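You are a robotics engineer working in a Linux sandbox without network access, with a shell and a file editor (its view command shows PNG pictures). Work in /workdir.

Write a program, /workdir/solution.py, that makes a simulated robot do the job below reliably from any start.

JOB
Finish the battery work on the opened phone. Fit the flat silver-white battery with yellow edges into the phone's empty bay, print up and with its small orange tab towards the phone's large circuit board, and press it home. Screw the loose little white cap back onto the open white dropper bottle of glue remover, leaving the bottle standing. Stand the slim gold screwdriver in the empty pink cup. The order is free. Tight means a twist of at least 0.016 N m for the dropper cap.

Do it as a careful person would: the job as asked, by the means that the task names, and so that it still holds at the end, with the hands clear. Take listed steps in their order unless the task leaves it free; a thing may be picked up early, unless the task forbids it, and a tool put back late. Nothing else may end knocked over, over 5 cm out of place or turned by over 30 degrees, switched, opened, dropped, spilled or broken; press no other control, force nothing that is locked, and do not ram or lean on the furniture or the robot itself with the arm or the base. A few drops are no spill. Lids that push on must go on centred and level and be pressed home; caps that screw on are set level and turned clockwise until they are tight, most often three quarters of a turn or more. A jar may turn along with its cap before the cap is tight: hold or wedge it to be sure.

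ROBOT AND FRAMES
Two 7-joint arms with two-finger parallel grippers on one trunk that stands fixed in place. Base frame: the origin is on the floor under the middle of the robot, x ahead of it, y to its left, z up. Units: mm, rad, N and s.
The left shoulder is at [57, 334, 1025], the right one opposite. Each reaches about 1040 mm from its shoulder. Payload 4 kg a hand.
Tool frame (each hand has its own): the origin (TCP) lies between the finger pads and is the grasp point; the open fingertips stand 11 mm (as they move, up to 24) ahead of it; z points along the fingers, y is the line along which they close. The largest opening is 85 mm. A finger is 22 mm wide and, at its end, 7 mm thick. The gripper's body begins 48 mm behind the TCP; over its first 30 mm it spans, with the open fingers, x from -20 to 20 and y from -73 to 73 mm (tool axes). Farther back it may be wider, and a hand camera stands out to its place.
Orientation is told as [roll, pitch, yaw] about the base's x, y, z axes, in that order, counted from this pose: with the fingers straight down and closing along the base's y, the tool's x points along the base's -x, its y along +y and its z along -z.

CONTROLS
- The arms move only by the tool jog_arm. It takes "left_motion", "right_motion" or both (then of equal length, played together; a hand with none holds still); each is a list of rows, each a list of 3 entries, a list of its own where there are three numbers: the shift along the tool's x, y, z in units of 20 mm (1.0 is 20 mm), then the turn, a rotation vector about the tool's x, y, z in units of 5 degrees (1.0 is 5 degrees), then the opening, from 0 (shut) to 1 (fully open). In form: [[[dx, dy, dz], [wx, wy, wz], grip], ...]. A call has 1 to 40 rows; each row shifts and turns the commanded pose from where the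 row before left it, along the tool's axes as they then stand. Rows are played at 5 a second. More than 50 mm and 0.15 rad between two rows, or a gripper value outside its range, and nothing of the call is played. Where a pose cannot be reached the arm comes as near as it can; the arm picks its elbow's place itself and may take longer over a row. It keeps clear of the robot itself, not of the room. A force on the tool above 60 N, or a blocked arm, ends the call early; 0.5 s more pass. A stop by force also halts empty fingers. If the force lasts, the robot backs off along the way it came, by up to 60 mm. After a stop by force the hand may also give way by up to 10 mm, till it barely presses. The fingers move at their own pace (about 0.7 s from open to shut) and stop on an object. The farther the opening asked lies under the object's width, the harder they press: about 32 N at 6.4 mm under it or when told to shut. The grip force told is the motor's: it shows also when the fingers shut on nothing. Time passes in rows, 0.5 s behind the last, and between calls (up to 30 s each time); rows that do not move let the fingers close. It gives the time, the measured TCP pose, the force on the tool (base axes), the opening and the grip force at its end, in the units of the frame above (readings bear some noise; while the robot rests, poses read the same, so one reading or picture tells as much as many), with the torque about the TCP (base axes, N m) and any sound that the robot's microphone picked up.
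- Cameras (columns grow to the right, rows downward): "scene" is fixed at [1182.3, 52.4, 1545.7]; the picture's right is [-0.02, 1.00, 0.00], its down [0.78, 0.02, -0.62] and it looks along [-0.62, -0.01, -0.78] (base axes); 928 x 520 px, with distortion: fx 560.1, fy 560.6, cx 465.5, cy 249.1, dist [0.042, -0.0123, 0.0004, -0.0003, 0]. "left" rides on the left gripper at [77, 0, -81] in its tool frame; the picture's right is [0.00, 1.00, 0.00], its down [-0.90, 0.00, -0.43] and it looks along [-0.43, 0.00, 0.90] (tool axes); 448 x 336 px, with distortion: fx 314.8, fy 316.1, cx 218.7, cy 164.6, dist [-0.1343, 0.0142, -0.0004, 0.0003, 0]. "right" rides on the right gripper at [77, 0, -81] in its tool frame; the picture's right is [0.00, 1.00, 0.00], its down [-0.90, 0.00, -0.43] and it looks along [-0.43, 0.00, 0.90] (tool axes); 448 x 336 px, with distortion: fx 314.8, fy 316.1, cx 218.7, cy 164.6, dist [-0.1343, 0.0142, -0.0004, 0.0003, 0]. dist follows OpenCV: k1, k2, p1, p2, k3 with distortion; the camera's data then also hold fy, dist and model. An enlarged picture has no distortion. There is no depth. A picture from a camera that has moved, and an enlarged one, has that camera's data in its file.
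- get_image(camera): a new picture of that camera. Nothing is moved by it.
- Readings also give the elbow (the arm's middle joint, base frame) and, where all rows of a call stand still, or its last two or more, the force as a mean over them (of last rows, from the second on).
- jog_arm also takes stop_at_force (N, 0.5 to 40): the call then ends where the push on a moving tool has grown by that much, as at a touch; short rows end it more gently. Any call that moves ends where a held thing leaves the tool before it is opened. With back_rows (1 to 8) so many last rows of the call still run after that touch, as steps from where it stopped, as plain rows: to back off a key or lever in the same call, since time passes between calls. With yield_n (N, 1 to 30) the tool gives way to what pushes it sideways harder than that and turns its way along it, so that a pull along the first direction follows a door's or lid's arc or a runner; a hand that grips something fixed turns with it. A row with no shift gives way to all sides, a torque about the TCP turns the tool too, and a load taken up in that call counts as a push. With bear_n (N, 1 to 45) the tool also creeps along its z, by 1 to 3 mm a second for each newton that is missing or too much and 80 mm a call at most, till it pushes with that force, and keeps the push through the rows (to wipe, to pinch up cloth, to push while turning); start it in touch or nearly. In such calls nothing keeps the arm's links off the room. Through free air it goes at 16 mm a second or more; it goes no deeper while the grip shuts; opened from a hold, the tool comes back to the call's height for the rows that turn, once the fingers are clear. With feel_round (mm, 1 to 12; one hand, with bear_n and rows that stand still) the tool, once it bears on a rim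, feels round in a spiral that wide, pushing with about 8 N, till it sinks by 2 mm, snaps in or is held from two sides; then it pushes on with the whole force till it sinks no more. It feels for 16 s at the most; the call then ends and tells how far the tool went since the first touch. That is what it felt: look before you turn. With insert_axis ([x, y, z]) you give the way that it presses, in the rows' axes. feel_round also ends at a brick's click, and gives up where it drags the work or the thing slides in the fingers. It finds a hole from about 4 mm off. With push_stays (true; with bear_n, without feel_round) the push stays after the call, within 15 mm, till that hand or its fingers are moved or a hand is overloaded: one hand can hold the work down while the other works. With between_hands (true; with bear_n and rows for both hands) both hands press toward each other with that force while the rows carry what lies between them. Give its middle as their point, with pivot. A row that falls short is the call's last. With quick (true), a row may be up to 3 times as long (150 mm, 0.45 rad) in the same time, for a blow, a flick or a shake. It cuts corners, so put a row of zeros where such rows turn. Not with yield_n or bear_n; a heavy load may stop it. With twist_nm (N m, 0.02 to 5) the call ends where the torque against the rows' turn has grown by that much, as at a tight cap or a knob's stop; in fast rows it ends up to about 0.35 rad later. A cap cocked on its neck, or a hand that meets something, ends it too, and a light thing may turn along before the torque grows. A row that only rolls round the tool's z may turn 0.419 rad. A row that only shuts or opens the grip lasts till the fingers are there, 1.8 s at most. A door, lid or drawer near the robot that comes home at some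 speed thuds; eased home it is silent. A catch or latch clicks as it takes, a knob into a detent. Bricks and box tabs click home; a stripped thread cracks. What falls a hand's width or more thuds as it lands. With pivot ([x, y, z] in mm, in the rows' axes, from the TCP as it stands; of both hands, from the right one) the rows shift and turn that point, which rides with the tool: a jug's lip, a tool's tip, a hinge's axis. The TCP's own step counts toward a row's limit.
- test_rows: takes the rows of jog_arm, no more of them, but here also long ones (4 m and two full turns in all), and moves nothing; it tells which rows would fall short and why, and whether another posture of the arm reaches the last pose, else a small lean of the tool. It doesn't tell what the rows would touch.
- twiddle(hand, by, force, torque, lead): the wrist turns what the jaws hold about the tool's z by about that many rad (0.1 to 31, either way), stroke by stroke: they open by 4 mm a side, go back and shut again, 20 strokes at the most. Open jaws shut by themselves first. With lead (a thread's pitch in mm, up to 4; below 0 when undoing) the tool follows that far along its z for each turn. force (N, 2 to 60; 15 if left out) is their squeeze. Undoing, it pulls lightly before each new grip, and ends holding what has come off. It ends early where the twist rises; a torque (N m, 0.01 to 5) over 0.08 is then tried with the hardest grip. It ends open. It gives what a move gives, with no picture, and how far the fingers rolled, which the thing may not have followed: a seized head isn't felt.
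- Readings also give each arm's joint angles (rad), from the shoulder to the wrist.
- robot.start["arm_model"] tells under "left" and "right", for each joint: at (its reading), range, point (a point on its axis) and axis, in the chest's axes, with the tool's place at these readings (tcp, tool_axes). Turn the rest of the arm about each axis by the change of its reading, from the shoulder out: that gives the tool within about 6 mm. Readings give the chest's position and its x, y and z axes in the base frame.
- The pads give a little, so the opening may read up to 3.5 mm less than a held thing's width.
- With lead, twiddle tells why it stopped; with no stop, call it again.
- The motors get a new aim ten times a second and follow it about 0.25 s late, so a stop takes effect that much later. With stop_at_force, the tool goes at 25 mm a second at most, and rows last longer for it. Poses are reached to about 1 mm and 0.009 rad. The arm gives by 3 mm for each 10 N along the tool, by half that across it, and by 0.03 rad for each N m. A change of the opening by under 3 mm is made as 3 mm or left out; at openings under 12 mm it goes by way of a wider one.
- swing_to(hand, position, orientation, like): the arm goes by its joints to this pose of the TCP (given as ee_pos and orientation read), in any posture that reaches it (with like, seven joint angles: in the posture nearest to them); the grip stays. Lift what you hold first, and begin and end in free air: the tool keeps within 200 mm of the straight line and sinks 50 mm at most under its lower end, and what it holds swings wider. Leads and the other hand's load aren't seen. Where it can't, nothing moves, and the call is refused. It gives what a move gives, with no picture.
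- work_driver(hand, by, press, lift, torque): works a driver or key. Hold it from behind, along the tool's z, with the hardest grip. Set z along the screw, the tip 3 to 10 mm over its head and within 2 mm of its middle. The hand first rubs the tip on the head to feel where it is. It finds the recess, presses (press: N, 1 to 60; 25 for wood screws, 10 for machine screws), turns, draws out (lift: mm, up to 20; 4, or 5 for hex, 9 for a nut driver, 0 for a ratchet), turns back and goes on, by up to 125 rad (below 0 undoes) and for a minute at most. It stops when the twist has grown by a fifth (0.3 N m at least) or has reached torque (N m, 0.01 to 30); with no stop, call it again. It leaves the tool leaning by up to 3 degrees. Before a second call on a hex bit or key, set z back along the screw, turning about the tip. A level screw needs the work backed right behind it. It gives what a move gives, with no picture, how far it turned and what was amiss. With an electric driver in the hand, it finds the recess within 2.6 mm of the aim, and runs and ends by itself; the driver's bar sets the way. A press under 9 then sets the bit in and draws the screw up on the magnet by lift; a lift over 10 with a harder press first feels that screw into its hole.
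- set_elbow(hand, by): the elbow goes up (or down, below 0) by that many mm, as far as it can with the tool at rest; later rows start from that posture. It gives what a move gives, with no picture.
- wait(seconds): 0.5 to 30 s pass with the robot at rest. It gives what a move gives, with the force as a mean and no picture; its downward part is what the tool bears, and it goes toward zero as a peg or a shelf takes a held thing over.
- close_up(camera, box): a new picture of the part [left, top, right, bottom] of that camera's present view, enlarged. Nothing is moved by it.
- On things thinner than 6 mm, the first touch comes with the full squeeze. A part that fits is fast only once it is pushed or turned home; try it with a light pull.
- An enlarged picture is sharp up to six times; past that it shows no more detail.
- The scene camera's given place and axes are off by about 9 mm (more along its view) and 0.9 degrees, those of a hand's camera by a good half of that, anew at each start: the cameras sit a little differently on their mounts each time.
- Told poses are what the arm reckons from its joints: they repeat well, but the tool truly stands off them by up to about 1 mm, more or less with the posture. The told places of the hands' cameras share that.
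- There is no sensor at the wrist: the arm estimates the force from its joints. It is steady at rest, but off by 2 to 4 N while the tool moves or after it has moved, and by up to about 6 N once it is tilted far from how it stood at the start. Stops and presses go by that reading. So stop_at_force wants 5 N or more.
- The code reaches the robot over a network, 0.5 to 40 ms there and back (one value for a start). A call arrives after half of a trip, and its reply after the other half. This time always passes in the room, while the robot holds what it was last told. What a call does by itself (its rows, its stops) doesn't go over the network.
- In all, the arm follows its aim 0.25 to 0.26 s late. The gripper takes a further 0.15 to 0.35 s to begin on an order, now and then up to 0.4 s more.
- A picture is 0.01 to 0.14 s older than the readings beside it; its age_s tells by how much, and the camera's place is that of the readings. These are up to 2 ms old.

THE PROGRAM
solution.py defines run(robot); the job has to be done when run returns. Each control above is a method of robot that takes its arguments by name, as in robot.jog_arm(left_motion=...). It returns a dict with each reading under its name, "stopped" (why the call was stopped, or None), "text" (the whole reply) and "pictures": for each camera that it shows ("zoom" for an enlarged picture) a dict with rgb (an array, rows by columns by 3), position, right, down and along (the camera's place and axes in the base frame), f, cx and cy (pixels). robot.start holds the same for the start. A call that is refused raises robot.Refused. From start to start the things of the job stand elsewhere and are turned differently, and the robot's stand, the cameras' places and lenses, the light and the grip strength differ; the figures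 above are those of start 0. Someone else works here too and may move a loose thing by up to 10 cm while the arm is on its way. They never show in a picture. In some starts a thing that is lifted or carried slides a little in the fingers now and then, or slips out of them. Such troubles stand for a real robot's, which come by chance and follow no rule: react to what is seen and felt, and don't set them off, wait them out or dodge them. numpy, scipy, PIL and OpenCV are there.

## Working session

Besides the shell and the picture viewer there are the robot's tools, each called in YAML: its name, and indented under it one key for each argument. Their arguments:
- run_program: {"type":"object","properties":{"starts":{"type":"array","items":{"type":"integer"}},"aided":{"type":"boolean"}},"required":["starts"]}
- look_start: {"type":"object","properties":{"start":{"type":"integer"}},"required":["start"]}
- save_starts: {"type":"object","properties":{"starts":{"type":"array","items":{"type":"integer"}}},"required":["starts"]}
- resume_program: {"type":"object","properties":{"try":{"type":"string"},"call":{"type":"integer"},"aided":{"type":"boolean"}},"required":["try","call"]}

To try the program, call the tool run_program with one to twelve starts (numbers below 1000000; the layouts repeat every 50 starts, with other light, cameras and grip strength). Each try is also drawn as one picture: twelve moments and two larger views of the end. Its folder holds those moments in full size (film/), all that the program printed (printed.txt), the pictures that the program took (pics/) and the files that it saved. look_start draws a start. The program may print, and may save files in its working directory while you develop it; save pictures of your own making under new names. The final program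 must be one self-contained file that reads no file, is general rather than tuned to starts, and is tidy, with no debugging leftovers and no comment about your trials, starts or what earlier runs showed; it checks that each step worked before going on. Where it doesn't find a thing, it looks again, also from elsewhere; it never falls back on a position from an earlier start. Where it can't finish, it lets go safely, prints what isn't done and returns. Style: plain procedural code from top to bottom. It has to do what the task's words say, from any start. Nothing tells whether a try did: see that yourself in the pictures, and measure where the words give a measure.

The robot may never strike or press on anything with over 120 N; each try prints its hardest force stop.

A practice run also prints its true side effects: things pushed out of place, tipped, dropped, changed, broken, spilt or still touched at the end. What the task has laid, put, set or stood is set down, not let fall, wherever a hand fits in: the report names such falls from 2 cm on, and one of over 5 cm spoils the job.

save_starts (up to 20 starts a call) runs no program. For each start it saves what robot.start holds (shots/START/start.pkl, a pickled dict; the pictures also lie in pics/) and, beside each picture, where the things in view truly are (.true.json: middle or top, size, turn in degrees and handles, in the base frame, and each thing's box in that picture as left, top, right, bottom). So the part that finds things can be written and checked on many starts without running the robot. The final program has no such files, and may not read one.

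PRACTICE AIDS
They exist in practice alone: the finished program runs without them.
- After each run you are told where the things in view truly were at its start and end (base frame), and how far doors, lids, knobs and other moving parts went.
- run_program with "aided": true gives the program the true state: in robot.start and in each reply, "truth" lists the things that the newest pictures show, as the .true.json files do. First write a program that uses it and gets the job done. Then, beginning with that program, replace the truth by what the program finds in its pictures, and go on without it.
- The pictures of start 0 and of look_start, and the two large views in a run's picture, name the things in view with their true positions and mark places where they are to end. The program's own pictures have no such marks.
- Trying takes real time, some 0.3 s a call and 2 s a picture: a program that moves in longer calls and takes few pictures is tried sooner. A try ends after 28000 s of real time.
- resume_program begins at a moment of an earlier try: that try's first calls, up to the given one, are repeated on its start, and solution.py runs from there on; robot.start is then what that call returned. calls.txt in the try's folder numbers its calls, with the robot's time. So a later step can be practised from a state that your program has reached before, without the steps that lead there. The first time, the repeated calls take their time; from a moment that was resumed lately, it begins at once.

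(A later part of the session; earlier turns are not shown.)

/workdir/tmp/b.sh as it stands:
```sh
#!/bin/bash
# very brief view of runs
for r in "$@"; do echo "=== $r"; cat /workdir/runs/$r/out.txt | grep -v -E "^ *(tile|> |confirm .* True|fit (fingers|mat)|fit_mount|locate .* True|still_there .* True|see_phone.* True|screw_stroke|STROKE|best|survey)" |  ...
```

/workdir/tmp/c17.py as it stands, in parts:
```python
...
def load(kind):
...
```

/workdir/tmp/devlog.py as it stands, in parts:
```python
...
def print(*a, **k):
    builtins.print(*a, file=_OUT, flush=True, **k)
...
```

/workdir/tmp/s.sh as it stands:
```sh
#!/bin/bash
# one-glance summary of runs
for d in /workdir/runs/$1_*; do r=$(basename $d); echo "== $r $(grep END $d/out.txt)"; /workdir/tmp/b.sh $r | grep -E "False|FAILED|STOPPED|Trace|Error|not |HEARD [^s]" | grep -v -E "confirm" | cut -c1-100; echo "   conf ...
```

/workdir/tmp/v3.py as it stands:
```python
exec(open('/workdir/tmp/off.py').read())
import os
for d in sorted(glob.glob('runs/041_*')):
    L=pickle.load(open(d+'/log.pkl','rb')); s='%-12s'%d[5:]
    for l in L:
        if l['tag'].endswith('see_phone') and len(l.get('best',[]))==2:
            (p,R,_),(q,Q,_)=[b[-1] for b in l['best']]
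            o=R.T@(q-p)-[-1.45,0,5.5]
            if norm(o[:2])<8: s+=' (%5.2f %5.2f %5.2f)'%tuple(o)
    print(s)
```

run_program:
  starts: [27,28,29,30,31,32,33,34]
  aided: true

```text
start 27: the program ran to its end; ended at 726 s after 516 calls; force stops 0; side effects: none; picture: runs/041_start27/film.png
truly, at the start (base frame, mm): opened phone middle [851.0, -37.0, 772.0], turned -99.0 degrees; glue remover bottle middle [855.0, 234.0, 779.0], turned 177.0 degrees; precision screwdriver middle [775.0, -153.0, 767.0], turned 0.0 degrees; cup top [842.0, -158.0, 767.0], turned -85.0 degrees; near clamp screw middle [786.0, 293.0, 772.0], turned to -0.0 degrees (shut -3240.0, open 3240.0); dropper cap middle [790.0, 200.0, 770.0], turned -90.0 degrees; ribbon cable middle [775.0, 440.0, 761.0], turned 0.0 degrees; near holder jaw middle [834.0, 299.0, 776.0], slid to 0.0 (shut -18.0, open 18.0); board cover middle [820.0, 440.0, 761.0], turned -90.0 degrees; board holder middle [868.0, 315.0, 770.0], turned -83.0 degrees; phone battery middle [817.0, 85.0, 765.0], turned -90.0 degrees; far holder jaw middle [903.0, 308.0, 776.0], slid to 0.0 (shut -18.0, open 18.0); speaker module middle [870.0, 440.0, 761.0], turned -90.0 degrees; foam scrap middle [897.0, 148.0, 761.0], turned -90.0 degrees; temperature down key middle [793.0, -273.0, 868.0], slid to -0.0 (shut 0.0, open 2.0); temperature up key middle [783.0, -295.0, 868.0], slid to -0.0 (shut 0.0, open 2.0)
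truly, at the end (base frame, mm): opened phone middle [848.0, -38.0, 772.0], turned -99.0 degrees; glue remover bottle middle [898.0, 208.0, 779.0], turned 40.0 degrees; precision screwdriver middle [852.0, -157.0, 813.0], turned 108.0 degrees; cup top [842.0, -158.0, 767.0], turned -84.0 degrees; warm preset key middle [770.0, -324.0, 868.0], slid to -0.0 (shut 0.0, open 2.0); hot air handpiece middle [780.0, -389.0, 854.0], turned -108.0 degrees; near clamp screw middle [786.0, 293.0, 772.0], turned to -0.0 degrees (shut -3240.0, open 3240.0); temperature up key middle [783.0, -295.0, 868.0], slid to -0.0 (shut 0.0, open 2.0); station power switch middle [768.0, -323.0, 829.0], turned to 12.0 degrees (shut -12.0, open 12.0); tape scrap middle [819.0, 177.0, 760.0], turned -90.0 degrees; near holder jaw middle [834.0, 299.0, 776.0], slid to 0.0 (shut -18.0, open 18.0); air flow dial middle [783.0, -282.0, 834.0], turned to 120.0 degrees (shut 0.0, open 240.0); dropper cap middle [898.0, 208.0, 809.0], turned -172.0 degrees; charging port board middle [779.0, -28.0, 768.0], turned -99.0 degrees; hot air station middle [838.0, -351.0, 843.0], turned -114.0 degrees; board holder middle [868.0, 315.0, 770.0], turned -83.0 degrees
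truly, parts that move: near clamp screw turns from -3240 (shut) to 3240 (open) degrees: -0 at the start, -0 to -0 on the way, -0 at the end; near holder jaw slides from -18 (shut) to 18 (open) mm: 0 at the start, 0 to 0 on the way, 0 at the end; far holder jaw slides from -18 (shut) to 18 (open) mm: 0 at the start, 0 to 0 on the way, 0 at the end; temperature down key slides from 0 (shut) to 2 (open) mm: -0 at the start, -0 to -0 on the way, -0 at the end; temperature up key slides from 0 (shut) to 2 (open) mm: -0 at the start, -0 to -0 on the way, -0 at the end; air flow dial turns from 0 (shut) to 240 (open) degrees: 120 at the start, 120 to 120 on the way, 120 at the end; far clamp screw turns from -3240 (shut) to 3240 (open) degrees: 0 at the start, 0 to 0 on the way, 0 at the end; pump dish slides from 0 (shut) to 7 (open) mm: -0 at the start, -0 to -0 on the way, -0 at the end

start 28: the program ran to its end; ended at 451 s after 288 calls; force stops 0; side effects: none; picture: runs/041_start28/film.png
truly, at the start (base frame, mm): opened phone middle [851.0, -37.0, 772.0], turned -99.0 degrees; glue remover bottle middle [842.0, 198.0, 779.0], turned 46.0 degrees; precision screwdriver middle [775.0, -153.0, 767.0], turned 0.0 degrees; cup top [867.0, -142.0, 767.0], turned -5.0 degrees; warm preset key middle [770.0, -324.0, 868.0], slid to -0.0 (shut 0.0, open 2.0); temperature up key middle [783.0, -295.0, 868.0], slid to -0.0 (shut 0.0, open 2.0); air flow dial middle [783.0, -282.0, 834.0], turned to 120.0 degrees (shut 0.0, open 240.0); station power switch middle [768.0, -323.0, 829.0], turned to 12.0 degrees (shut -12.0, open 12.0); hot air handpiece middle [780.0, -389.0, 854.0], turned -108.0 degrees; dropper cap middle [790.0, 200.0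, 770.0], turned -90.0 degrees; near clamp screw middle [786.0, 293.0, 772.0], turned to -0.0 degrees (shut -3240.0, open 3240.0); phone battery middle [817.0, 85.0, 765.0], turned -90.0 degrees; charging port board middle [782.0, -26.0, 768.0], turned -99.0 degrees; glue wad middle [831.0, -194.0, 763.0], turned -91.0 degrees; hot air station middle [838.0, -351.0, 843.0], turned -114.0 degrees; near holder jaw middle [834.0, 299.0, 776.0], slid to 0.0 (shut -18.0, open 18.0)
truly, at the end (base frame, mm): opened phone middle [848.0, -39.0, 772.0], turned -99.0 degrees; glue remover bottle middle [842.0, 198.0, 779.0], turned -134.0 degrees; precision screwdriver middle [878.0, -142.0, 813.0], turned 119.0 degrees; cup top [867.0, -142.0, 767.0], turned -5.0 degrees; warm preset key middle [770.0, -324.0, 868.0], slid to -0.0 (shut 0.0, open 2.0); hot air handpiece middle [780.0, -389.0, 854.0], turned -108.0 degrees; near clamp screw middle [786.0, 293.0, 772.0], turned to -0.0 degrees (shut -3240.0, open 3240.0); temperature up key middle [783.0, -295.0, 868.0], slid to -0.0 (shut 0.0, open 2.0); dropper cap middle [842.0, 198.0, 809.0], turned 116.0 degrees; station power switch middle [768.0, -323.0, 829.0], turned to 12.0 degrees (shut -12.0, open 12.0); tape scrap middle [819.0, 177.0, 760.0], turned -90.0 degrees; air flow dial middle [783.0, -282.0, 834.0], turned to 120.0 degrees (shut 0.0, open 240.0); near holder jaw middle [834.0, 299.0, 776.0], slid to 0.0 (shut -18.0, open 18.0); charging port board middle [780.0, -28.0, 768.0], turned -99.0 degrees; hot air station middle [838.0, -351.0, 843.0], turned -114.0 degrees; board holder middle [868.0, 315.0, 770.0], turned -83.0 degrees
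truly, parts that move: warm preset key slides from 0 (shut) to 2 (open) mm: -0 at the start, -0 to -0 on the way, -0 at the end; temperature up key slides from 0 (shut) to 2 (open) mm: -0 at the start, -0 to -0 on the way, -0 at the end; air flow dial turns from 0 (shut) to 240 (open) degrees: 120 at the start, 120 to 120 on the way, 120 at the end; station power switch turns from -12 (shut) to 12 (open) degrees: 12 at the start, 12 to 12 on the way, 12 at the end; near clamp screw turns from -3240 (shut) to 3240 (open) degrees: -0 at the start, -0 to -0 on the way, -0 at the end; near holder jaw slides from -18 (shut) to 18 (open) mm: 0 at the start, 0 to 0 on the way, 0 at the end; far holder jaw slides from -18 (shut) to 18 (open) mm: 0 at the start, 0 to 0 on the way, 0 at the end; temperature down key slides from 0 (shut) to 2 (open) mm: -0 at the start, -0 to -0 on the way, -0 at the end

start 29: the program ran to its end; ended at 741 s after 497 calls; force stops 0; side effects: none; picture: runs/041_start29/film.png
truly, at the start (base frame, mm): opened phone middle [901.0, -87.0, 772.0], turned -99.0 degrees; glue remover bottle middle [915.0, 124.0, 779.0], turned 9.0 degrees; precision screwdriver middle [825.0, -203.0, 767.0], turned 0.0 degrees; cup top [875.0, -210.0, 767.0], turned -90.0 degrees; temperature down key middle [843.0, -323.0, 868.0], slid to -0.0 (shut 0.0, open 2.0); dropper cap middle [840.0, 150.0, 770.0], turned -90.0 degrees; air flow dial middle [833.0, -332.0, 834.0], turned to 120.0 degrees (shut 0.0, open 240.0); near clamp screw middle [836.0, 243.0, 772.0], turned to -0.0 degrees (shut -3240.0, open 3240.0); station power switch middle [818.0, -373.0, 829.0], turned to 12.0 degrees (shut -12.0, open 12.0); hot air handpiece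 middle [830.0, -439.0, 854.0], turned -108.0 degrees; tape scrap middle [869.0, 127.0, 760.0], turned -90.0 degrees; phone battery middle [867.0, 35.0, 765.0], turned -90.0 degrees; charging port board middle [832.0, -76.0, 768.0], turned -99.0 degrees; pen cup middle [875.0, -210.0, 793.0], turned -90.0 degrees; near holder jaw middle [884.0, 249.0, 776.0], slid to 0.0 (shut -18.0, open 18.0)
truly, at the end (base frame, mm): opened phone middle [911.0, -91.0, 772.0], turned -98.0 degrees; glue remover bottle middle [912.0, 126.0, 779.0], turned -140.0 degrees; precision screwdriver middle [887.0, -211.0, 813.0], turned 154.0 degrees; cup top [877.0, -211.0, 767.0], turned -90.0 degrees; warm preset key middle [820.0, -374.0, 868.0], slid to -0.0 (shut 0.0, open 2.0); near clamp screw middle [836.0, 243.0, 772.0], turned to -0.0 degrees (shut -3240.0, open 3240.0); hot air handpiece middle [830.0, -439.0, 854.0], turned -108.0 degrees; temperature up key middle [833.0, -345.0, 868.0], slid to -0.0 (shut 0.0, open 2.0); station power switch middle [818.0, -373.0, 829.0], turned to 12.0 degrees (shut -12.0, open 12.0); temperature down key middle [843.0, -323.0, 868.0], slid to -0.0 (shut 0.0, open 2.0); air flow dial middle [833.0, -332.0, 834.0], turned to 120.0 degrees (shut 0.0, open 240.0); near holder jaw middle [884.0, 249.0, 776.0], slid to 0.0 (shut -18.0, open 18.0); tape scrap middle [869.0, 127.0, 760.0], turned -90.0 degrees; dropper cap middle [912.0, 126.0, 809.0], turned 146.0 degrees; board holder middle [918.0, 265.0, 770.0], turned -83.0 degrees; hot air station middle [888.0, -401.0, 843.0], turned -114.0 degrees
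truly, parts that move: temperature down key slides from 0 (shut) to 2 (open) mm: -0 at the start, -0 to -0 on the way, -0 at the end; air flow dial turns from 0 (shut) to 240 (open) degrees: 120 at the start, 120 to 120 on the way, 120 at the end; near clamp screw turns from -3240 (shut) to 3240 (open) degrees: -0 at the start, -0 to -0 on the way, -0 at the end; station power switch turns from -12 (shut) to 12 (open) degrees: 12 at the start, 12 to 12 on the way, 12 at the end; near holder jaw slides from -18 (shut) to 18 (open) mm: 0 at the start, 0 to 0 on the way, 0 at the end; far holder jaw slides from -18 (shut) to 18 (open) mm: 0 at the start, 0 to 0 on the way, 0 at the end; temperature up key slides from 0 (shut) to 2 (open) mm: -0 at the start, -0 to -0 on the way, -0 at the end; far clamp screw turns from -3240 (shut) to 3240 (open) degrees: 0 at the start, 0 to 0 on the way, 0 at the end

start 30: the program ran to its end; ended at 445 s after 272 calls; force stops 0; side effects: none; picture: runs/041_start30/film.png
truly, at the start (base frame, mm): opened phone middle [851.0, -37.0, 772.0], turned -99.0 degrees; glue remover bottle middle [858.0, 188.0, 779.0], turned -127.0 degrees; precision screwdriver middle [775.0, -153.0, 767.0], turned 0.0 degrees; cup top [825.0, -160.0, 767.0], turned -90.0 degrees; station power switch middle [768.0, -323.0, 829.0], turned to 12.0 degrees (shut -12.0, open 12.0); hot air handpiece middle [780.0, -389.0, 854.0], turned -108.0 degrees; air flow dial middle [783.0, -282.0, 834.0], turned to 120.0 degrees (shut 0.0, open 240.0); pen cup middle [825.0, -160.0, 793.0], turned -90.0 degrees; earthing lead middle [744.0, -350.0, 701.0]; hot air station middle [838.0, -351.0, 843.0], turned -114.0 degrees; glue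 wad middle [831.0, -194.0, 763.0], turned -91.0 degrees; charging port board middle [782.0, -26.0, 768.0], turned -99.0 degrees
truly, at the end (base frame, mm): opened phone middle [850.0, -34.0, 772.0], turned -98.0 degrees; glue remover bottle middle [856.0, 185.0, 779.0], turned 82.0 degrees; precision screwdriver middle [836.0, -158.0, 813.0], turned 110.0 degrees; cup top [825.0, -160.0, 767.0], turned -90.0 degrees; warm preset key middle [770.0, -324.0, 868.0], slid to -0.0 (shut 0.0, open 2.0); hot air handpiece middle [780.0, -389.0, 854.0], turned -108.0 degrees; near clamp screw middle [786.0, 293.0, 772.0], turned to -0.0 degrees (shut -3240.0, open 3240.0); temperature up key middle [783.0, -295.0, 868.0], slid to -0.0 (shut 0.0, open 2.0); station power switch middle [768.0, -323.0, 829.0], turned to 12.0 degrees (shut -12.0, open 12.0); dropper cap middle [856.0, 185.0, 809.0], turned 145.0 degrees; air flow dial middle [783.0, -282.0, 834.0], turned to 120.0 degrees (shut 0.0, open 240.0); near holder jaw middle [834.0, 299.0, 776.0], slid to 0.0 (shut -18.0, open 18.0); charging port board middle [781.0, -24.0, 768.0], turned -98.0 degrees; hot air station middle [838.0, -351.0, 843.0], turned -114.0 degrees; board holder middle [868.0, 315.0, 770.0], turned -83.0 degrees; ribbon cable middle [775.0, 440.0, 761.0], turned 0.0 degrees
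truly, parts that move: station power switch turns from -12 (shut) to 12 (open) degrees: 12 at the start, 12 to 12 on the way, 12 at the end; air flow dial turns from 0 (shut) to 240 (open) degrees: 120 at the start, 120 to 120 on the way, 120 at the end; near clamp screw turns from -3240 (shut) to 3240 (open) degrees: -0 at the start, -0 to -0 on the way, -0 at the end; near holder jaw slides from -18 (shut) to 18 (open) mm: 0 at the start, 0 to 0 on the way, 0 at the end; far holder jaw slides from -18 (shut) to 18 (open) mm: 0 at the start, 0 to 0 on the way, 0 at the end; temperature down key slides from 0 (shut) to 2 (open) mm: -0 at the start, -0 to -0 on the way, -0 at the end; temperature up key slides from 0 (shut) to 2 (open) mm: -0 at the start, -0 to -0 on the way, -0 at the end; far clamp screw turns from -3240 (shut) to 3240 (open) degrees: 0 at the start, 0 to 0 on the way, 0 at the end

start 31: the program ran to its end; ended at 480 s after 300 calls; force stops 0; side effects: none; picture: runs/041_start31/film.png
truly, at the start (base frame, mm): opened phone middle [851.0, -87.0, 772.0], turned -99.0 degrees; glue remover bottle middle [862.0, 132.0, 779.0], turned -125.0 degrees; precision screwdriver middle [775.0, -203.0, 767.0], turned 0.0 degrees; cup top [833.0, -201.0, 767.0], turned 88.0 degrees; warm preset key middle [770.0, -374.0, 868.0], slid to -0.0 (shut 0.0, open 2.0); temperature up key middle [783.0, -345.0, 868.0], slid to -0.0 (shut 0.0, open 2.0); temperature down key middle [793.0, -323.0, 868.0], slid to -0.0 (shut 0.0, open 2.0); station power switch middle [768.0, -373.0, 829.0], turned to 12.0 degrees (shut -12.0, open 12.0); hot air handpiece middle [780.0, -439.0, 854.0], turned -108.0 degrees; air flow dial middle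 [783.0, -332.0, 834.0], turned to 120.0 degrees (shut 0.0, open 240.0); hot air station middle [838.0, -401.0, 843.0], turned -114.0 degrees; earthing lead middle [744.0, -400.0, 701.0]; pen cup middle [833.0, -201.0, 793.0], turned 88.0 degrees; glue wad middle [831.0, -244.0, 763.0], turned -91.0 degrees; charging port board middle [782.0, -76.0, 768.0], turned -99.0 degrees; steel bracket middle [878.0, -308.0, 760.0], turned -90.0 degrees
truly, at the end (base frame, mm): opened phone middle [850.0, -86.0, 772.0], turned -98.0 degrees; glue remover bottle middle [859.0, 129.0, 779.0], turned 54.0 degrees; precision screwdriver middle [843.0, -200.0, 813.0], turned 114.0 degrees; cup top [833.0, -201.0, 767.0], turned 88.0 degrees; warm preset key middle [770.0, -374.0, 868.0], slid to -0.0 (shut 0.0, open 2.0); near clamp screw middle [786.0, 243.0, 772.0], turned to -0.0 degrees (shut -3240.0, open 3240.0); hot air handpiece middle [780.0, -439.0, 854.0], turned -108.0 degrees; temperature up key middle [783.0, -345.0, 868.0], slid to -0.0 (shut 0.0, open 2.0); temperature down key middle [793.0, -323.0, 868.0], slid to -0.0 (shut 0.0, open 2.0); station power switch middle [768.0, -373.0, 829.0], turned to 12.0 degrees (shut -12.0, open 12.0); air flow dial middle [783.0, -332.0, 834.0], turned to 120.0 degrees (shut 0.0, open 240.0); near holder jaw middle [834.0, 249.0, 776.0], slid to 0.0 (shut -18.0, open 18.0); tape scrap middle [819.0, 127.0, 760.0], turned -90.0 degrees; dropper cap middle [859.0, 129.0, 809.0], turned 115.0 degrees; board holder middle [868.0, 265.0, 770.0], turned -83.0 degrees; hot air station middle [838.0, -401.0, 843.0], turned -114.0 degrees
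truly, parts that move: warm preset key slides from 0 (shut) to 2 (open) mm: -0 at the start, -0 to -0 on the way, -0 at the end; temperature up key slides from 0 (shut) to 2 (open) mm: -0 at the start, -0 to -0 on the way, -0 at the end; temperature down key slides from 0 (shut) to 2 (open) mm: -0 at the start, -0 to -0 on the way, -0 at the end; station power switch turns from -12 (shut) to 12 (open) degrees: 12 at the start, 12 to 12 on the way, 12 at the end; air flow dial turns from 0 (shut) to 240 (open) degrees: 120 at the start, 120 to 120 on the way, 120 at the end; near clamp screw turns from -3240 (shut) to 3240 (open) degrees: -0 at the start, -0 to -0 on the way, -0 at the end; near holder jaw slides from -18 (shut) to 18 (open) mm: 0 at the start, 0 to 0 on the way, 0 at the end; far holder jaw slides from -18 (shut) to 18 (open) mm: 0 at the start, 0 to 0 on the way, 0 at the end

start 32: the program ran to its end; ended at 456 s after 285 calls; force stops 0; side effects: none; picture: runs/041_start32/film.png
truly, at the start (base frame, mm): opened phone middle [801.0, -37.0, 772.0], turned -99.0 degrees; glue remover bottle middle [820.0, 200.0, 779.0], turned -90.0 degrees; precision screwdriver middle [725.0, -153.0, 767.0], turned 0.0 degrees; cup top [797.0, -150.0, 767.0], turned 71.0 degrees; temperature up key middle [733.0, -294.0, 868.0], slid to -0.0 (shut 0.0, open 2.0); temperature down key middle [743.0, -273.0, 868.0], slid to -0.0 (shut 0.0, open 2.0); warm preset key middle [720.0, -324.0, 868.0], slid to -0.0 (shut 0.0, open 2.0); air flow dial middle [734.0, -282.0, 834.0], turned to 120.0 degrees (shut 0.0, open 240.0); station power switch middle [718.0, -323.0, 829.0], turned to 12.0 degrees (shut -12.0, open 12.0); hot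 air handpiece middle [730.0, -388.0, 854.0], turned -108.0 degrees; pen cup middle [797.0, -150.0, 793.0], turned 71.0 degrees; glue wad middle [781.0, -193.0, 763.0], turned -91.0 degrees; charging port board middle [732.0, -26.0, 768.0], turned -99.0 degrees; dropper cap middle [740.0, 200.0, 770.0], turned -90.0 degrees; near clamp screw middle [736.0, 293.0, 772.0], turned to -0.0 degrees (shut -3240.0, open 3240.0); hot air station middle [788.0, -351.0, 843.0], turned -114.0 degrees
truly, at the end (base frame, mm): opened phone middle [798.0, -38.0, 772.0], turned -99.0 degrees; glue remover bottle middle [821.0, 202.0, 779.0], turned 118.0 degrees; precision screwdriver middle [807.0, -147.0, 813.0], turned 115.0 degrees; cup top [797.0, -150.0, 767.0], turned 72.0 degrees; warm preset key middle [720.0, -324.0, 868.0], slid to -0.0 (shut 0.0, open 2.0); hot air handpiece middle [730.0, -388.0, 854.0], turned -108.0 degrees; temperature up key middle [733.0, -294.0, 868.0], slid to -0.0 (shut 0.0, open 2.0); near clamp screw middle [736.0, 293.0, 772.0], turned to -0.0 degrees (shut -3240.0, open 3240.0); station power switch middle [718.0, -323.0, 829.0], turned to 12.0 degrees (shut -12.0, open 12.0); tape scrap middle [769.0, 177.0, 760.0], turned -90.0 degrees; temperature down key middle [743.0, -273.0, 868.0], slid to -0.0 (shut 0.0, open 2.0); dropper cap middle [821.0, 202.0, 809.0], turned 145.0 degrees; near holder jaw middle [784.0, 300.0, 776.0], slid to 0.0 (shut -18.0, open 18.0); air flow dial middle [734.0, -282.0, 834.0], turned to 120.0 degrees (shut 0.0, open 240.0); hot air station middle [788.0, -351.0, 843.0], turned -114.0 degrees; board holder middle [817.0, 315.0, 770.0], turned -83.0 degrees
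truly, parts that move: temperature up key slides from 0 (shut) to 2 (open) mm: -0 at the start, -0 to -0 on the way, -0 at the end; temperature down key slides from 0 (shut) to 2 (open) mm: -0 at the start, -0 to -0 on the way, -0 at the end; warm preset key slides from 0 (shut) to 2 (open) mm: -0 at the start, -0 to -0 on the way, -0 at the end; air flow dial turns from 0 (shut) to 240 (open) degrees: 120 at the start, 120 to 120 on the way, 120 at the end; station power switch turns from -12 (shut) to 12 (open) degrees: 12 at the start, 12 to 12 on the way, 12 at the end; near clamp screw turns from -3240 (shut) to 3240 (open) degrees: -0 at the start, -0 to -0 on the way, -0 at the end; near holder jaw slides from -18 (shut) to 18 (open) mm: 0 at the start, 0 to 0 on the way, 0 at the end; far holder jaw slides from -18 (shut) to 18 (open) mm: 0 at the start, 0 to 0 on the way, 0 at the end

start 33: the program ran to its end; ended at 527 s after 320 calls; force stops 0; side effects: none; picture: runs/041_start33/film.png
truly, at the start (base frame, mm): opened phone middle [851.0, -37.0, 772.0], turned -99.0 degrees; glue remover bottle middle [842.0, 208.0, 779.0], turned -52.0 degrees; precision screwdriver middle [775.0, -153.0, 767.0], turned 0.0 degrees; cup top [845.0, -148.0, 767.0], turned 52.0 degrees; warm preset key middle [770.0, -324.0, 868.0], slid to -0.0 (shut 0.0, open 2.0); temperature up key middle [783.0, -295.0, 868.0], slid to -0.0 (shut 0.0, open 2.0); temperature down key middle [793.0, -273.0, 868.0], slid to -0.0 (shut 0.0, open 2.0); air flow dial middle [783.0, -282.0, 834.0], turned to 120.0 degrees (shut 0.0, open 240.0); station power switch middle [768.0, -323.0, 829.0], turned to 12.0 degrees (shut -12.0, open 12.0); near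 clamp screw middle [786.0, 293.0, 772.0], turned to -0.0 degrees (shut -3240.0, open 3240.0); hot air handpiece middle [780.0, -389.0, 854.0], turned -108.0 degrees; dropper cap middle [790.0, 200.0, 770.0], turned -90.0 degrees; tape scrap middle [819.0, 177.0, 760.0], turned -90.0 degrees; near holder jaw middle [834.0, 299.0, 776.0], slid to 0.0 (shut -18.0, open 18.0); phone battery middle [817.0, 85.0, 765.0], turned -90.0 degrees; hot air station middle [838.0, -351.0, 843.0], turned -114.0 degrees
truly, at the end (base frame, mm): opened phone middle [849.0, -36.0, 772.0], turned -99.0 degrees; glue remover bottle middle [844.0, 206.0, 779.0], turned 125.0 degrees; precision screwdriver middle [855.0, -147.0, 813.0], turned 122.0 degrees; cup top [845.0, -148.0, 767.0], turned 52.0 degrees; warm preset key middle [770.0, -324.0, 868.0], slid to -0.0 (shut 0.0, open 2.0); hot air handpiece middle [780.0, -389.0, 854.0], turned -108.0 degrees; near clamp screw middle [786.0, 293.0, 772.0], turned to -0.0 degrees (shut -3240.0, open 3240.0); temperature up key middle [783.0, -295.0, 868.0], slid to -0.0 (shut 0.0, open 2.0); dropper cap middle [844.0, 206.0, 809.0], turned 114.0 degrees; station power switch middle [768.0, -323.0, 829.0], turned to 12.0 degrees (shut -12.0, open 12.0); tape scrap middle [819.0, 177.0, 760.0], turned -90.0 degrees; near holder jaw middle [834.0, 299.0, 776.0], slid to 0.0 (shut -18.0, open 18.0); air flow dial middle [783.0, -282.0, 834.0], turned to 120.0 degrees (shut 0.0, open 240.0); charging port board middle [780.0, -25.0, 768.0], turned -99.0 degrees; hot air station middle [838.0, -351.0, 843.0], turned -114.0 degrees; board holder middle [868.0, 315.0, 770.0], turned -83.0 degrees
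truly, parts that move: warm preset key slides from 0 (shut) to 2 (open) mm: -0 at the start, -0 to -0 on the way, -0 at the end; temperature up key slides from 0 (shut) to 2 (open) mm: -0 at the start, -0 to -0 on the way, -0 at the end; temperature down key slides from 0 (shut) to 2 (open) mm: -0 at the start, -0 to -0 on the way, -0 at the end; air flow dial turns from 0 (shut) to 240 (open) degrees: 120 at the start, 120 to 120 on the way, 120 at the end; station power switch turns from -12 (shut) to 12 (open) degrees: 12 at the start, 12 to 12 on the way, 12 at the end; near clamp screw turns from -3240 (shut) to 3240 (open) degrees: -0 at the start, -0 to -0 on the way, -0 at the end; near holder jaw slides from -18 (shut) to 18 (open) mm: 0 at the start, 0 to 0 on the way, 0 at the end; far holder jaw slides from -18 (shut) to 18 (open) mm: 0 at the start, 0 to 0 on the way, 0 at the end

start 34: the program ran to its end; ended at 465 s after 299 calls; force stops 0; side effects: none; picture: runs/041_start34/film.png
truly, at the start (base frame, mm): opened phone middle [901.0, -37.0, 772.0], turned -99.0 degrees; glue remover bottle middle [937.0, 203.0, 779.0], turned 65.0 degrees; precision screwdriver middle [825.0, -153.0, 767.0], turned 0.0 degrees; cup top [885.0, -146.0, 767.0], turned 139.0 degrees; near clamp screw middle [836.0, 293.0, 772.0], turned to -0.0 degrees (shut -3240.0, open 3240.0); air flow dial middle [834.0, -282.0, 834.0], turned to 120.0 degrees (shut 0.0, open 240.0); station power switch middle [818.0, -323.0, 829.0], turned to 12.0 degrees (shut -12.0, open 12.0); dropper cap middle [840.0, 200.0, 770.0], turned -90.0 degrees; hot air handpiece middle [830.0, -388.0, 854.0], turned -108.0 degrees; tape scrap middle [869.0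, 177.0, 760.0], turned -90.0 degrees; near holder jaw middle [884.0, 300.0, 776.0], slid to 0.0 (shut -18.0, open 18.0); ribbon cable middle [825.0, 440.0, 761.0], turned 0.0 degrees; phone battery middle [867.0, 85.0, 765.0], turned -90.0 degrees; charging port board middle [832.0, -26.0, 768.0], turned -99.0 degrees; pen cup middle [885.0, -146.0, 793.0], turned 139.0 degrees; earthing lead middle [794.0, -350.0, 701.0]
truly, at the end (base frame, mm): opened phone middle [900.0, -34.0, 772.0], turned -99.0 degrees; glue remover bottle middle [934.0, 204.0, 779.0], turned -101.0 degrees; precision screwdriver middle [895.0, -144.0, 813.0], turned 137.0 degrees; cup top [885.0, -146.0, 767.0], turned 139.0 degrees; warm preset key middle [820.0, -324.0, 868.0], slid to -0.0 (shut 0.0, open 2.0); hot air handpiece middle [830.0, -388.0, 854.0], turned -108.0 degrees; near clamp screw middle [836.0, 293.0, 772.0], turned to -0.0 degrees (shut -3240.0, open 3240.0); temperature up key middle [833.0, -294.0, 868.0], slid to -0.0 (shut 0.0, open 2.0); station power switch middle [818.0, -323.0, 829.0], turned to 12.0 degrees (shut -12.0, open 12.0); tape scrap middle [869.0, 177.0, 760.0], turned -90.0 degrees; air flow dial middle [834.0, -282.0, 834.0], turned to 120.0 degrees (shut 0.0, open 240.0); near holder jaw middle [884.0, 300.0, 776.0], slid to 0.0 (shut -18.0, open 18.0); dropper cap middle [934.0, 204.0, 809.0], turned 130.0 degrees; charging port board middle [831.0, -23.0, 768.0], turned -99.0 degrees; ribbon cable middle [825.0, 440.0, 761.0], turned 0.0 degrees; board holder middle [917.0, 315.0, 770.0], turned -83.0 degrees
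truly, parts that move: near clamp screw turns from -3240 (shut) to 3240 (open) degrees: -0 at the start, -0 to -0 on the way, -0 at the end; air flow dial turns from 0 (shut) to 240 (open) degrees: 120 at the start, 120 to 120 on the way, 120 at the end; station power switch turns from -12 (shut) to 12 (open) degrees: 12 at the start, 12 to 12 on the way, 12 at the end; near holder jaw slides from -18 (shut) to 18 (open) mm: 0 at the start, 0 to 0 on the way, 0 at the end; far holder jaw slides from -18 (shut) to 18 (open) mm: 0 at the start, 0 to 0 on the way, 0 at the end; temperature down key slides from 0 (shut) to 2 (open) mm: -0 at the start, -0 to -0 on the way, -0 at the end; temperature up key slides from 0 (shut) to 2 (open) mm: -0 at the start, -0 to -0 on the way, -0 at the end; far clamp screw turns from -3240 (shut) to 3240 (open) degrees: 0 at the start, 0 to 0 on the way, 0 at the end
```

```bash
cd /workdir; tmp/s.sh 041; sed -i "s/runs\/040_\*/runs\/041_*/" tmp/v3.py; python tmp/v3.py
```

```text
== 041_start27 END 726.0 calls 516 pics 152 real 1154
 still_there bottle -> False t 177.0
 set_cap_on -> False t 177.0
 carry_cap -> False t 184.4
 STOPPED: stopped in row 8 (left hand): the held thing left the tool; the commanded pose is now the 
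 MOVE FAILED left ([859.28 195.73 835.47] E[180. -40. 16.8]) at ([859. 195.7 835.2] E[179.9 -40.2 16
 travel left -> False t 222.7
 set_cap_on -> False t 222.7
 carry_cap -> False t 222.7
 locate cap -> False t 350.2
   confirms failed:  1 bottle 1 cap 4 fallen  heights: 38.52 38.52  snap: 1  phone [848.0, -38.0, 772.0] -99.0 4 battery [841.0, -37.0, 773.0] -98.0 4 
== 041_start28 END 451.1 calls 288 pics 65 real 736
   confirms failed:  heights: 38.28 38.36  snap: 1  phone [848.0, -39.0, 772.0] -99.0 4 battery [841.0, -38.0, 773.0] -100.0 4 
== 041_start29 END 740.7 calls 497 pics 121 real 1280
 MOVE FAILED left ([832.27 -143.92 853.19] E[-180. -60. -58.5]) at ([828.6 -150. 856. ] E[-179.9 -58
 travel left -> False t 75.2
 STOPPED: stopped in row 10 (left hand): the arm was blocked; the commanded pose is now the measured
 STOPPED: stopped in row 10 (left hand): the arm was blocked; the commanded pose is now the measured
 STOPPED: stopped in row 10 (left hand): the arm was blocked; the commanded pose is now the measured
 MOVE FAILED left ([870.34 -88.07 854.11] E[-179.7 -51.8 -8.8]) at ([867. -85.4 855.1] E[-179.5 -50.
 travel left -> False t 311.5
 MOVE FAILED left ([886.41 -88.33 828.72] E[177. -52.5 -6.4]) at ([871.2 -85.9 848.2] E[179.9 -51.1 
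 MOVE FAILED left ([890.36 -88.95 824.57] E[176.6 -55.3 -5.9]) at ([875.5 -90.1 841.3] E[178.9 -55.6
 MOVE FAILED left ([869.08 -89.14 852.48] E[-178.8 -52.5 -9.6]) at ([866.9 -86.9 854.1] E[-178.8 -51
 travel left -> False t 341.0
 MOVE FAILED left ([886.69 -88.16 828.71] E[176.9 -52.2 -6.3]) at ([869.7 -86.6 848.3] E[-179.8 -51.
 MOVE FAILED left ([873.58 -88.75 848.75] E[-179.4 -55.1 -9.1]) at ([871.4 -87.2 849.6] E[-179.6 -54
 travel left -> False t 356.8
 MOVE FAILED left ([892.01 -90.1 826.46] E[177.2 -53.2 -6.4]) at ([874.5 -86.5 845. ] E[180. -54.3 -
 MOVE FAILED left ([869.1 -88.67 852.58] E[-179.1 -52.5 -9.3]) at ([866.3 -86.1 853.2] E[-178.7 -51.
 travel left -> False t 371.6
 MOVE FAILED left ([886.84 -88.49 828.59] E[176.9 -52.3 -6.3]) at ([870. -86.4 848.7] E[-179.6 -51.4
 MOVE FAILED left ([872.9 -89.87 848.74] E[-178.4 -55.5 -9.8]) at ([870.5 -88.4 850.3] E[-178.9 -54.
 travel left -> False t 387.1
 MOVE FAILED left ([890.3 -89.18 824.65] E[176.8 -55.4 -6.1]) at ([876.7 -88.6 840.9] E[179.8 -54.8 
 MOVE FAILED left ([869.58 -88.29 852.68] E[-179.6 -52.2 -8.9]) at ([866.9 -85.2 854.2] E[180. -51. 
 travel left -> False t 402.3
 MOVE FAILED left ([886.33 -88.3 828.56] E[177. -52.5 -6.4]) at ([871.5 -85.3 846.5] E[179.7 -51.4 -
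 MOVE FAILED left ([873.34 -89.03 848.88] E[-179.2 -55.2 -9.2]) at ([871.5 -86.7 849.7] E[-179.2 -54
 travel left -> False t 418.1
 MOVE FAILED left ([890.51 -89.05 824.65] E[176.7 -55.3 -6. ]) at ([876.7 -87.5 841.6] E[179.4 -54.4
fit_battery -> False t 424.2
The battery is not home in the phone.
   confirms failed:  2 phone 1 bottle  heights: 38.44 38.43  snap: 0  phone [911.0, -91.0, 772.0] -98.0 4 battery [905.0, -93.0, 776.0] -99.0 4 
== 041_start30 END 445.2 calls 272 pics 64 real 714
   confirms failed:  heights: 38.37 38.39  snap: 1  phone [850.0, -34.0, 772.0] -98.0 3 battery [843.0, -33.0, 773.0] -99.0 3 
== 041_start31 END 479.6 calls 300 pics 64 real 763
 MOVE FAILED left ([793.43 -133.39 852.16] E[180. -60. -59.5]) at ([791. -136.7 853.5] E[-179.8 -59.
 travel left -> False t 49.1
   confirms failed:  heights: 38.47 38.48  snap: 1  phone [850.0, -86.0, 772.0] -98.0 4 battery [843.0, -85.0, 773.0] -99.0 4 
== 041_start32 END 456.0 calls 285 pics 69 real 748
   confirms failed:  1 bottle  heights: 38.40 38.37  snap: 1  phone [798.0, -38.0, 772.0] -99.0 4 battery [791.0, -36.0, 773.0] -98.0 4 
== 041_start33 END 526.8 calls 320 pics 82 real 826
   confirms failed:  4 phone  heights: 38.53 38.65  snap: 1  phone [849.0, -36.0, 772.0] -99.0 4 battery [842.0, -35.0, 773.0] -100.0 4 
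== 041_start34 END 465.4 calls 299 pics 69 real 757
   confirms failed:  1 bottle  heights: 38.40 38.46  snap: 1  phone [900.0, -34.0, 772.0] -99.0 4 battery [893.0, -32.0, 773.0] -97.0 4 
041_start27  (-0.70 -0.40 -0.53) (-0.70 -0.58 -1.76)
041_start28  (-0.81 -0.05  0.83) (-0.74 -0.33 -0.91)
041_start29  (-0.41 -2.90  2.12) ( 0.67 -3.63  2.13) ( 0.18 -2.60  3.60) ( 0.86 -3.20  2.07) ( 0.34 -2.37  1.71) ( 1.17 -2.83  2.80) ( 1.07 -2.96  1.87) ( 1.01 -2.99  2.07) ( 1.10 -2.90  2.04) ( 1.05 -2.95  1.89) ( 1.11 -2.98  2.08) ( 1.07 -2.92  1.82) ( 1.05 -2.93  1.94)
041_start30  (-0.82 -1.10  0.12) (-0.58 -0.73 -1.20)
041_start31  (-0.77 -0.92  0.62) (-0.61 -0.59 -0.46)
041_start32  (-0.55 -0.48  0.82) (-0.65 -0.51 -0.53)
041_start33  (-0.86 -0.29  1.14) (-0.63 -0.59 -0.09)
041_start34  (-0.82 -0.84  0.12) (-0.62 -0.67 -1.02)
```

```bash
cd /workdir && awk '/^> fit_battery/,/^fit_battery/' runs/041_start29/out.txt | grep -E "TRUTH|feel|offset|  > [cps]|HEARD|STOP|fit |width|best batt|MOVE" | grep -v "^    seat_off" | sed -E 's/ +/ /g' | cut -c1-150 | awk '!/best batt/ || NR<14' | head -62; grep -A3 "MOVE FAILED" runs/041_start29/out.txt | grep -o "\[[-0-9. ]*\]$" | sed -n 2,3p
```

```text
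 best battery ([860.61 35.16 766.11] E[-0.9 -0. -0.4] 0.95) #35
 best battery ([860.76 34.04 765.39] E[-0.1 -0.4 -0.1] 0.96) #36
 best battery ([855.61 22.37 778.75] E[ 2.7 -8.7 0.7] 0.40) #37
 seat_offset -> (123.21 8.78) t 131.8
 > carry_battery t 131.8 call 89
 > pick_battery t 131.8 call 89
 best battery ([860.17 34.97 766.57] E[-0.2 0.2 -0.1] 0.97) #38
 feel -1.0 True went [ 0.2 0.1 -6. ] heel [861.8 35.2 763. ] F [0.3, 1.7, -2.4]
 width 62.7 tool ([856.6 34.9 784.3] E[179.5 -44.5 0.2]) low 763.2 N 33.8 [1.6, 1.1, -4.0]
 TRUTH battery [867.0, 35.0, 786.0] -90.0 0 t 147.5
 TRUTH battery [895.0, -86.0, 787.0] -99.0 4 t 149.0
 fit board 1 ([889.02 -85.1 769.05] E[ 0.1 -3.6 -9.6] 0.91) #39
 best battery ([887.98 -85.17 787.61] E[ 0.3 -3.6 -9.1] 0.94) #39
 TRUTH battery [893.0, -86.0, 781.0] -99.0 4 t 152.2
 TRUTH battery [894.0, -87.0, 777.0] -99.0 5 t 153.4
 feel 1.2 True went [ 0.5 -1. -4.7] heel [888. -85.9 774.8] F [-0.5, -1.3, -3.7]
 TRUTH phone [900.0, -82.0, 772.0] -97.0 4 t 156.5
 TRUTH battery [893.0, -83.0, 775.0] -98.0 3 t 156.5
 seat_offset -> (2.33 0.84) t 168.0
 > press_battery t 168.0 call 114
 feel -0.9 True went [ 0.4 -0.8 -6.1] heel [886.8 -83.2 777.2] F [1.2, -0.3, -1.0]
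 TRUTH battery [895.0, -85.0, 775.0] -98.0 4 t 181.3
 TRUTH phone [902.0, -84.0, 772.0] -97.0 4 t 183.8
 STOPPED: stopped in row 10 (left hand): the arm was blocked; the commanded pose is now the measured one 186.8
 seat_offset -> (3.12 0.80) t 196.6
 > slide_battery t 196.6 call 133
 feel -1.0 True went [ 0.1 -0.8 -6. ] heel [890.6 -85.7 776.9] F [1.1, 0.2, -2.4]
 seat_offset -> (2.02 0.61) t 220.1
 > press_battery t 220.1 call 150
 feel -0.8 True went [ 0.2 -0.6 -6.2] heel [890.5 -84.4 777.1] F [-1.6, 0.3, -1.2]
 TRUTH battery [897.0, -87.0, 775.0] -98.0 4 t 229.7
 TRUTH phone [905.0, -86.0, 772.0] -97.0 4 t 234.7
 TRUTH battery [900.0, -90.0, 775.0] -98.0 4 t 237.2
 STOPPED: stopped in row 10 (left hand): the arm was blocked; the commanded pose is now the measured one 240.3
 seat_offset -> (2.75 0.31) t 250.3
 > slide_battery t 250.3 call 169
 feel -1.8 True went [-0.3 -0.8 -5.2] heel [894.5 -88.8 777. ] F [-0.2, 0.7, -2.3]
 TRUTH phone [907.0, -88.0, 772.0] -98.0 4 t 260.3
 seat_offset -> (1.81 0.29) t 274.3
 > press_battery t 274.3 call 187
 feel -1.7 True went [-0.3 -0.6 -5.3] heel [894.8 -88.4 777.2] F [0.1, 1.1, -2.7]
 TRUTH phone [909.0, -90.0, 772.0] -98.0 4 t 292.3
 TRUTH battery [903.0, -91.0, 775.0] -98.0 4 t 292.3
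 TRUTH battery [905.0, -93.0, 775.0] -98.0 4 t 294.8
 STOPPED: stopped in row 10 (left hand): the arm was blocked; the commanded pose is now the measured one 297.8
 seat_offset -> (2.54 0.01) t 308.2
 > slide_battery t 308.2 call 209
 MOVE FAILED left ([870.34 -88.07 854.11] E[-179.7 -51.8 -8.8]) at ([867. -85.4 855.1] E[-179.5 -50.3 -11.2]) [ 0.93 1.49 1.52 0.79 1.61 -0.71 -3.06]
 MOVE FAILED left ([886.41 -88.33 828.72] E[177. -52.5 -6.4]) at ([871.2 -85.9 848.2] E[179.9 -51.1 -10.7]) [ 0.92 1.5 1.51 0.79 1.59 -0.69 -3.06]
 seat_offset -> (2.62 0.00) t 323.3
 > carry_battery t 323.3 call 224
 > pick_battery t 323.3 call 224
 MOVE FAILED left ([890.36 -88.95 824.57] E[176.6 -55.3 -5.9]) at ([875.5 -90.1 841.3] E[178.9 -55.6 -8.6]) [ 0.95 1.5 1.41 0.83 1.66 -0.53 -3.07]
 seat_offset -> (2.62 0.02) t 338.1
 > slide_battery t 338.1 call 237
 MOVE FAILED left ([869.08 -89.14 852.48] E[-178.8 -52.5 -9.6]) at ([866.9 -86.9 854.1] E[-178.8 -51.2 -11.8]) [ 0.94 1.51 1.55 0.8 1.58 -0.71 -3.06]
 MOVE FAILED left ([886.69 -88.16 828.71] E[176.9 -52.2 -6.3]) at ([869.7 -86.6 848.3] E[-179.8 -51.3 -10.5]) [ 0.93 1.5 1.5 0.79 1.62 -0.67 -3.08]
 seat_offset -> (2.58 0.04) t 353.1
 > carry_battery t 353.1 call 252
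 > pick_battery t 353.1 call 252
 MOVE FAILED left ([873.58 -88.75 848.75] E[-179.4 -55.1 -9.1]) at ([871.4 -87.2 849.6] E[-179.6 -54. -10.4]) [ 0.95 1.51 1.5 0.84 1.59 -0.62 -3.05]
 MOVE FAILED left ([892.01 -90.1 826.46] E[177.2 -53.2 -6.4]) at ([874.5 -86.5 845. ] E[180. -54.3 -10. ]) [ 0.95 1.52 1.49 0.83 1.58 -0.6 -3.05]
[ 0.93  1.49  1.52  0.79  1.61 -0.71 -3.06]
[ 0.92  1.5   1.51  0.79  1.59 -0.69 -3.06]
```

```bash
cd /workdir && cat tmp/t_drop.py | head -30; python - <<'EOF'
import pickle,glob
s=pickle.load(open(sorted(glob.glob('/workdir/shots/*/start.pkl'))[0],'rb'))
m=s['arm_model']['left']
print({k:v for k,v in m.items() if k!='joints'} if isinstance(m,dict) else type(m))
for j in (m['joints'] if 'joints' in m else []): print(j)
EOF
```

```text
# ---- test harness: lets go on purpose during carries, to exercise the recovery
import random
class Dropper:
    def __init__(s, robot):
        s.r = robot; s.start = robot.start; s.Refused = robot.Refused; s.left = None
    def __getattr__(s, name): return getattr(s.r, name)
    def jog_arm(s, **k):
        key = [a for a in k if a.endswith('_motion')][0]; rows = k[key]
        for i, row in enumerate(rows if s.left is not None else []):
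            s.left -= 20 * norm(row[0])
            if s.left < 0:
                s.left = None; w = (width(key[:-7]) + 9) / 85; still = [[0, 0, 0], [0, 0, 0]]
                i = max(0, i - 2)
                tail = (rows[i:i + 4] + [still + [0]] * 4)[:4]
                s.r.jog_arm(**{key: rows[:i] + [r[:2] + [w] for r in tail] + [still + [w]] * 2})
                r = s.r.jog_arm(**{key: [still + [rows[0][2]]] * 5})
                print('DROPPED at', r[key[:-7] + '_ee_pos'])
                return dict(r, stopped='dropped')
        return s.r.jog_arm(**k)

def run(robot):
    robot = Dropper(robot); keep(robot.start); survey(robot)
    for name in ("phone", "cup"): locate(robot, name)
    go_home(robot, "left")
    drops = [random.uniform(30, 210) for _ in range(3)]
    real = globals()['stand_driver']
    def dropping(robot, held):
        robot.left = drops.pop() if drops else None
{'at': [-0.64595, 0.51784, -1.54252, 1.55474, 0.51854, 1.5687, 2.24868], 'range': [[-3.05433, 3.05433], [-2.19911, 2.19911], [-3.05433, 3.05433], [0.03491, 2.53073], [-3.05433, 3.05433], [-2.04204, 2.04204], [-3.05433, 3.05433]], 'point': [[60.0, 330.0, -128.4], [56.8, 334.3, 0.0], [136.1, 402.1, 182.8], [214.9, 461.3, 368.8], [341.4, 295.5, 371.9], [407.8, 212.9, 371.9], [408.0, 212.7, 204.5]], 'axis': [[0.0, 0.0, -1.0], [-0.602, 0.7985, 0.0], [0.3953, 0.298, 0.8689], [0.6766, 0.5454, -0.4948], [0.6276, -0.7785, 0.0], [0.7785, 0.6276, 0.0009], [0.002, -0.0011, -1.0]], 'slides': [False, False, False, False, False, False, False], 'tcp': [408.2, 212.5, 62.4], 'tool_axes': [[-1.0, -0.0006, -0.002], [-0.0006, 1.0, -0.0011], [0.002, -0.0011, -1.0]]}
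```

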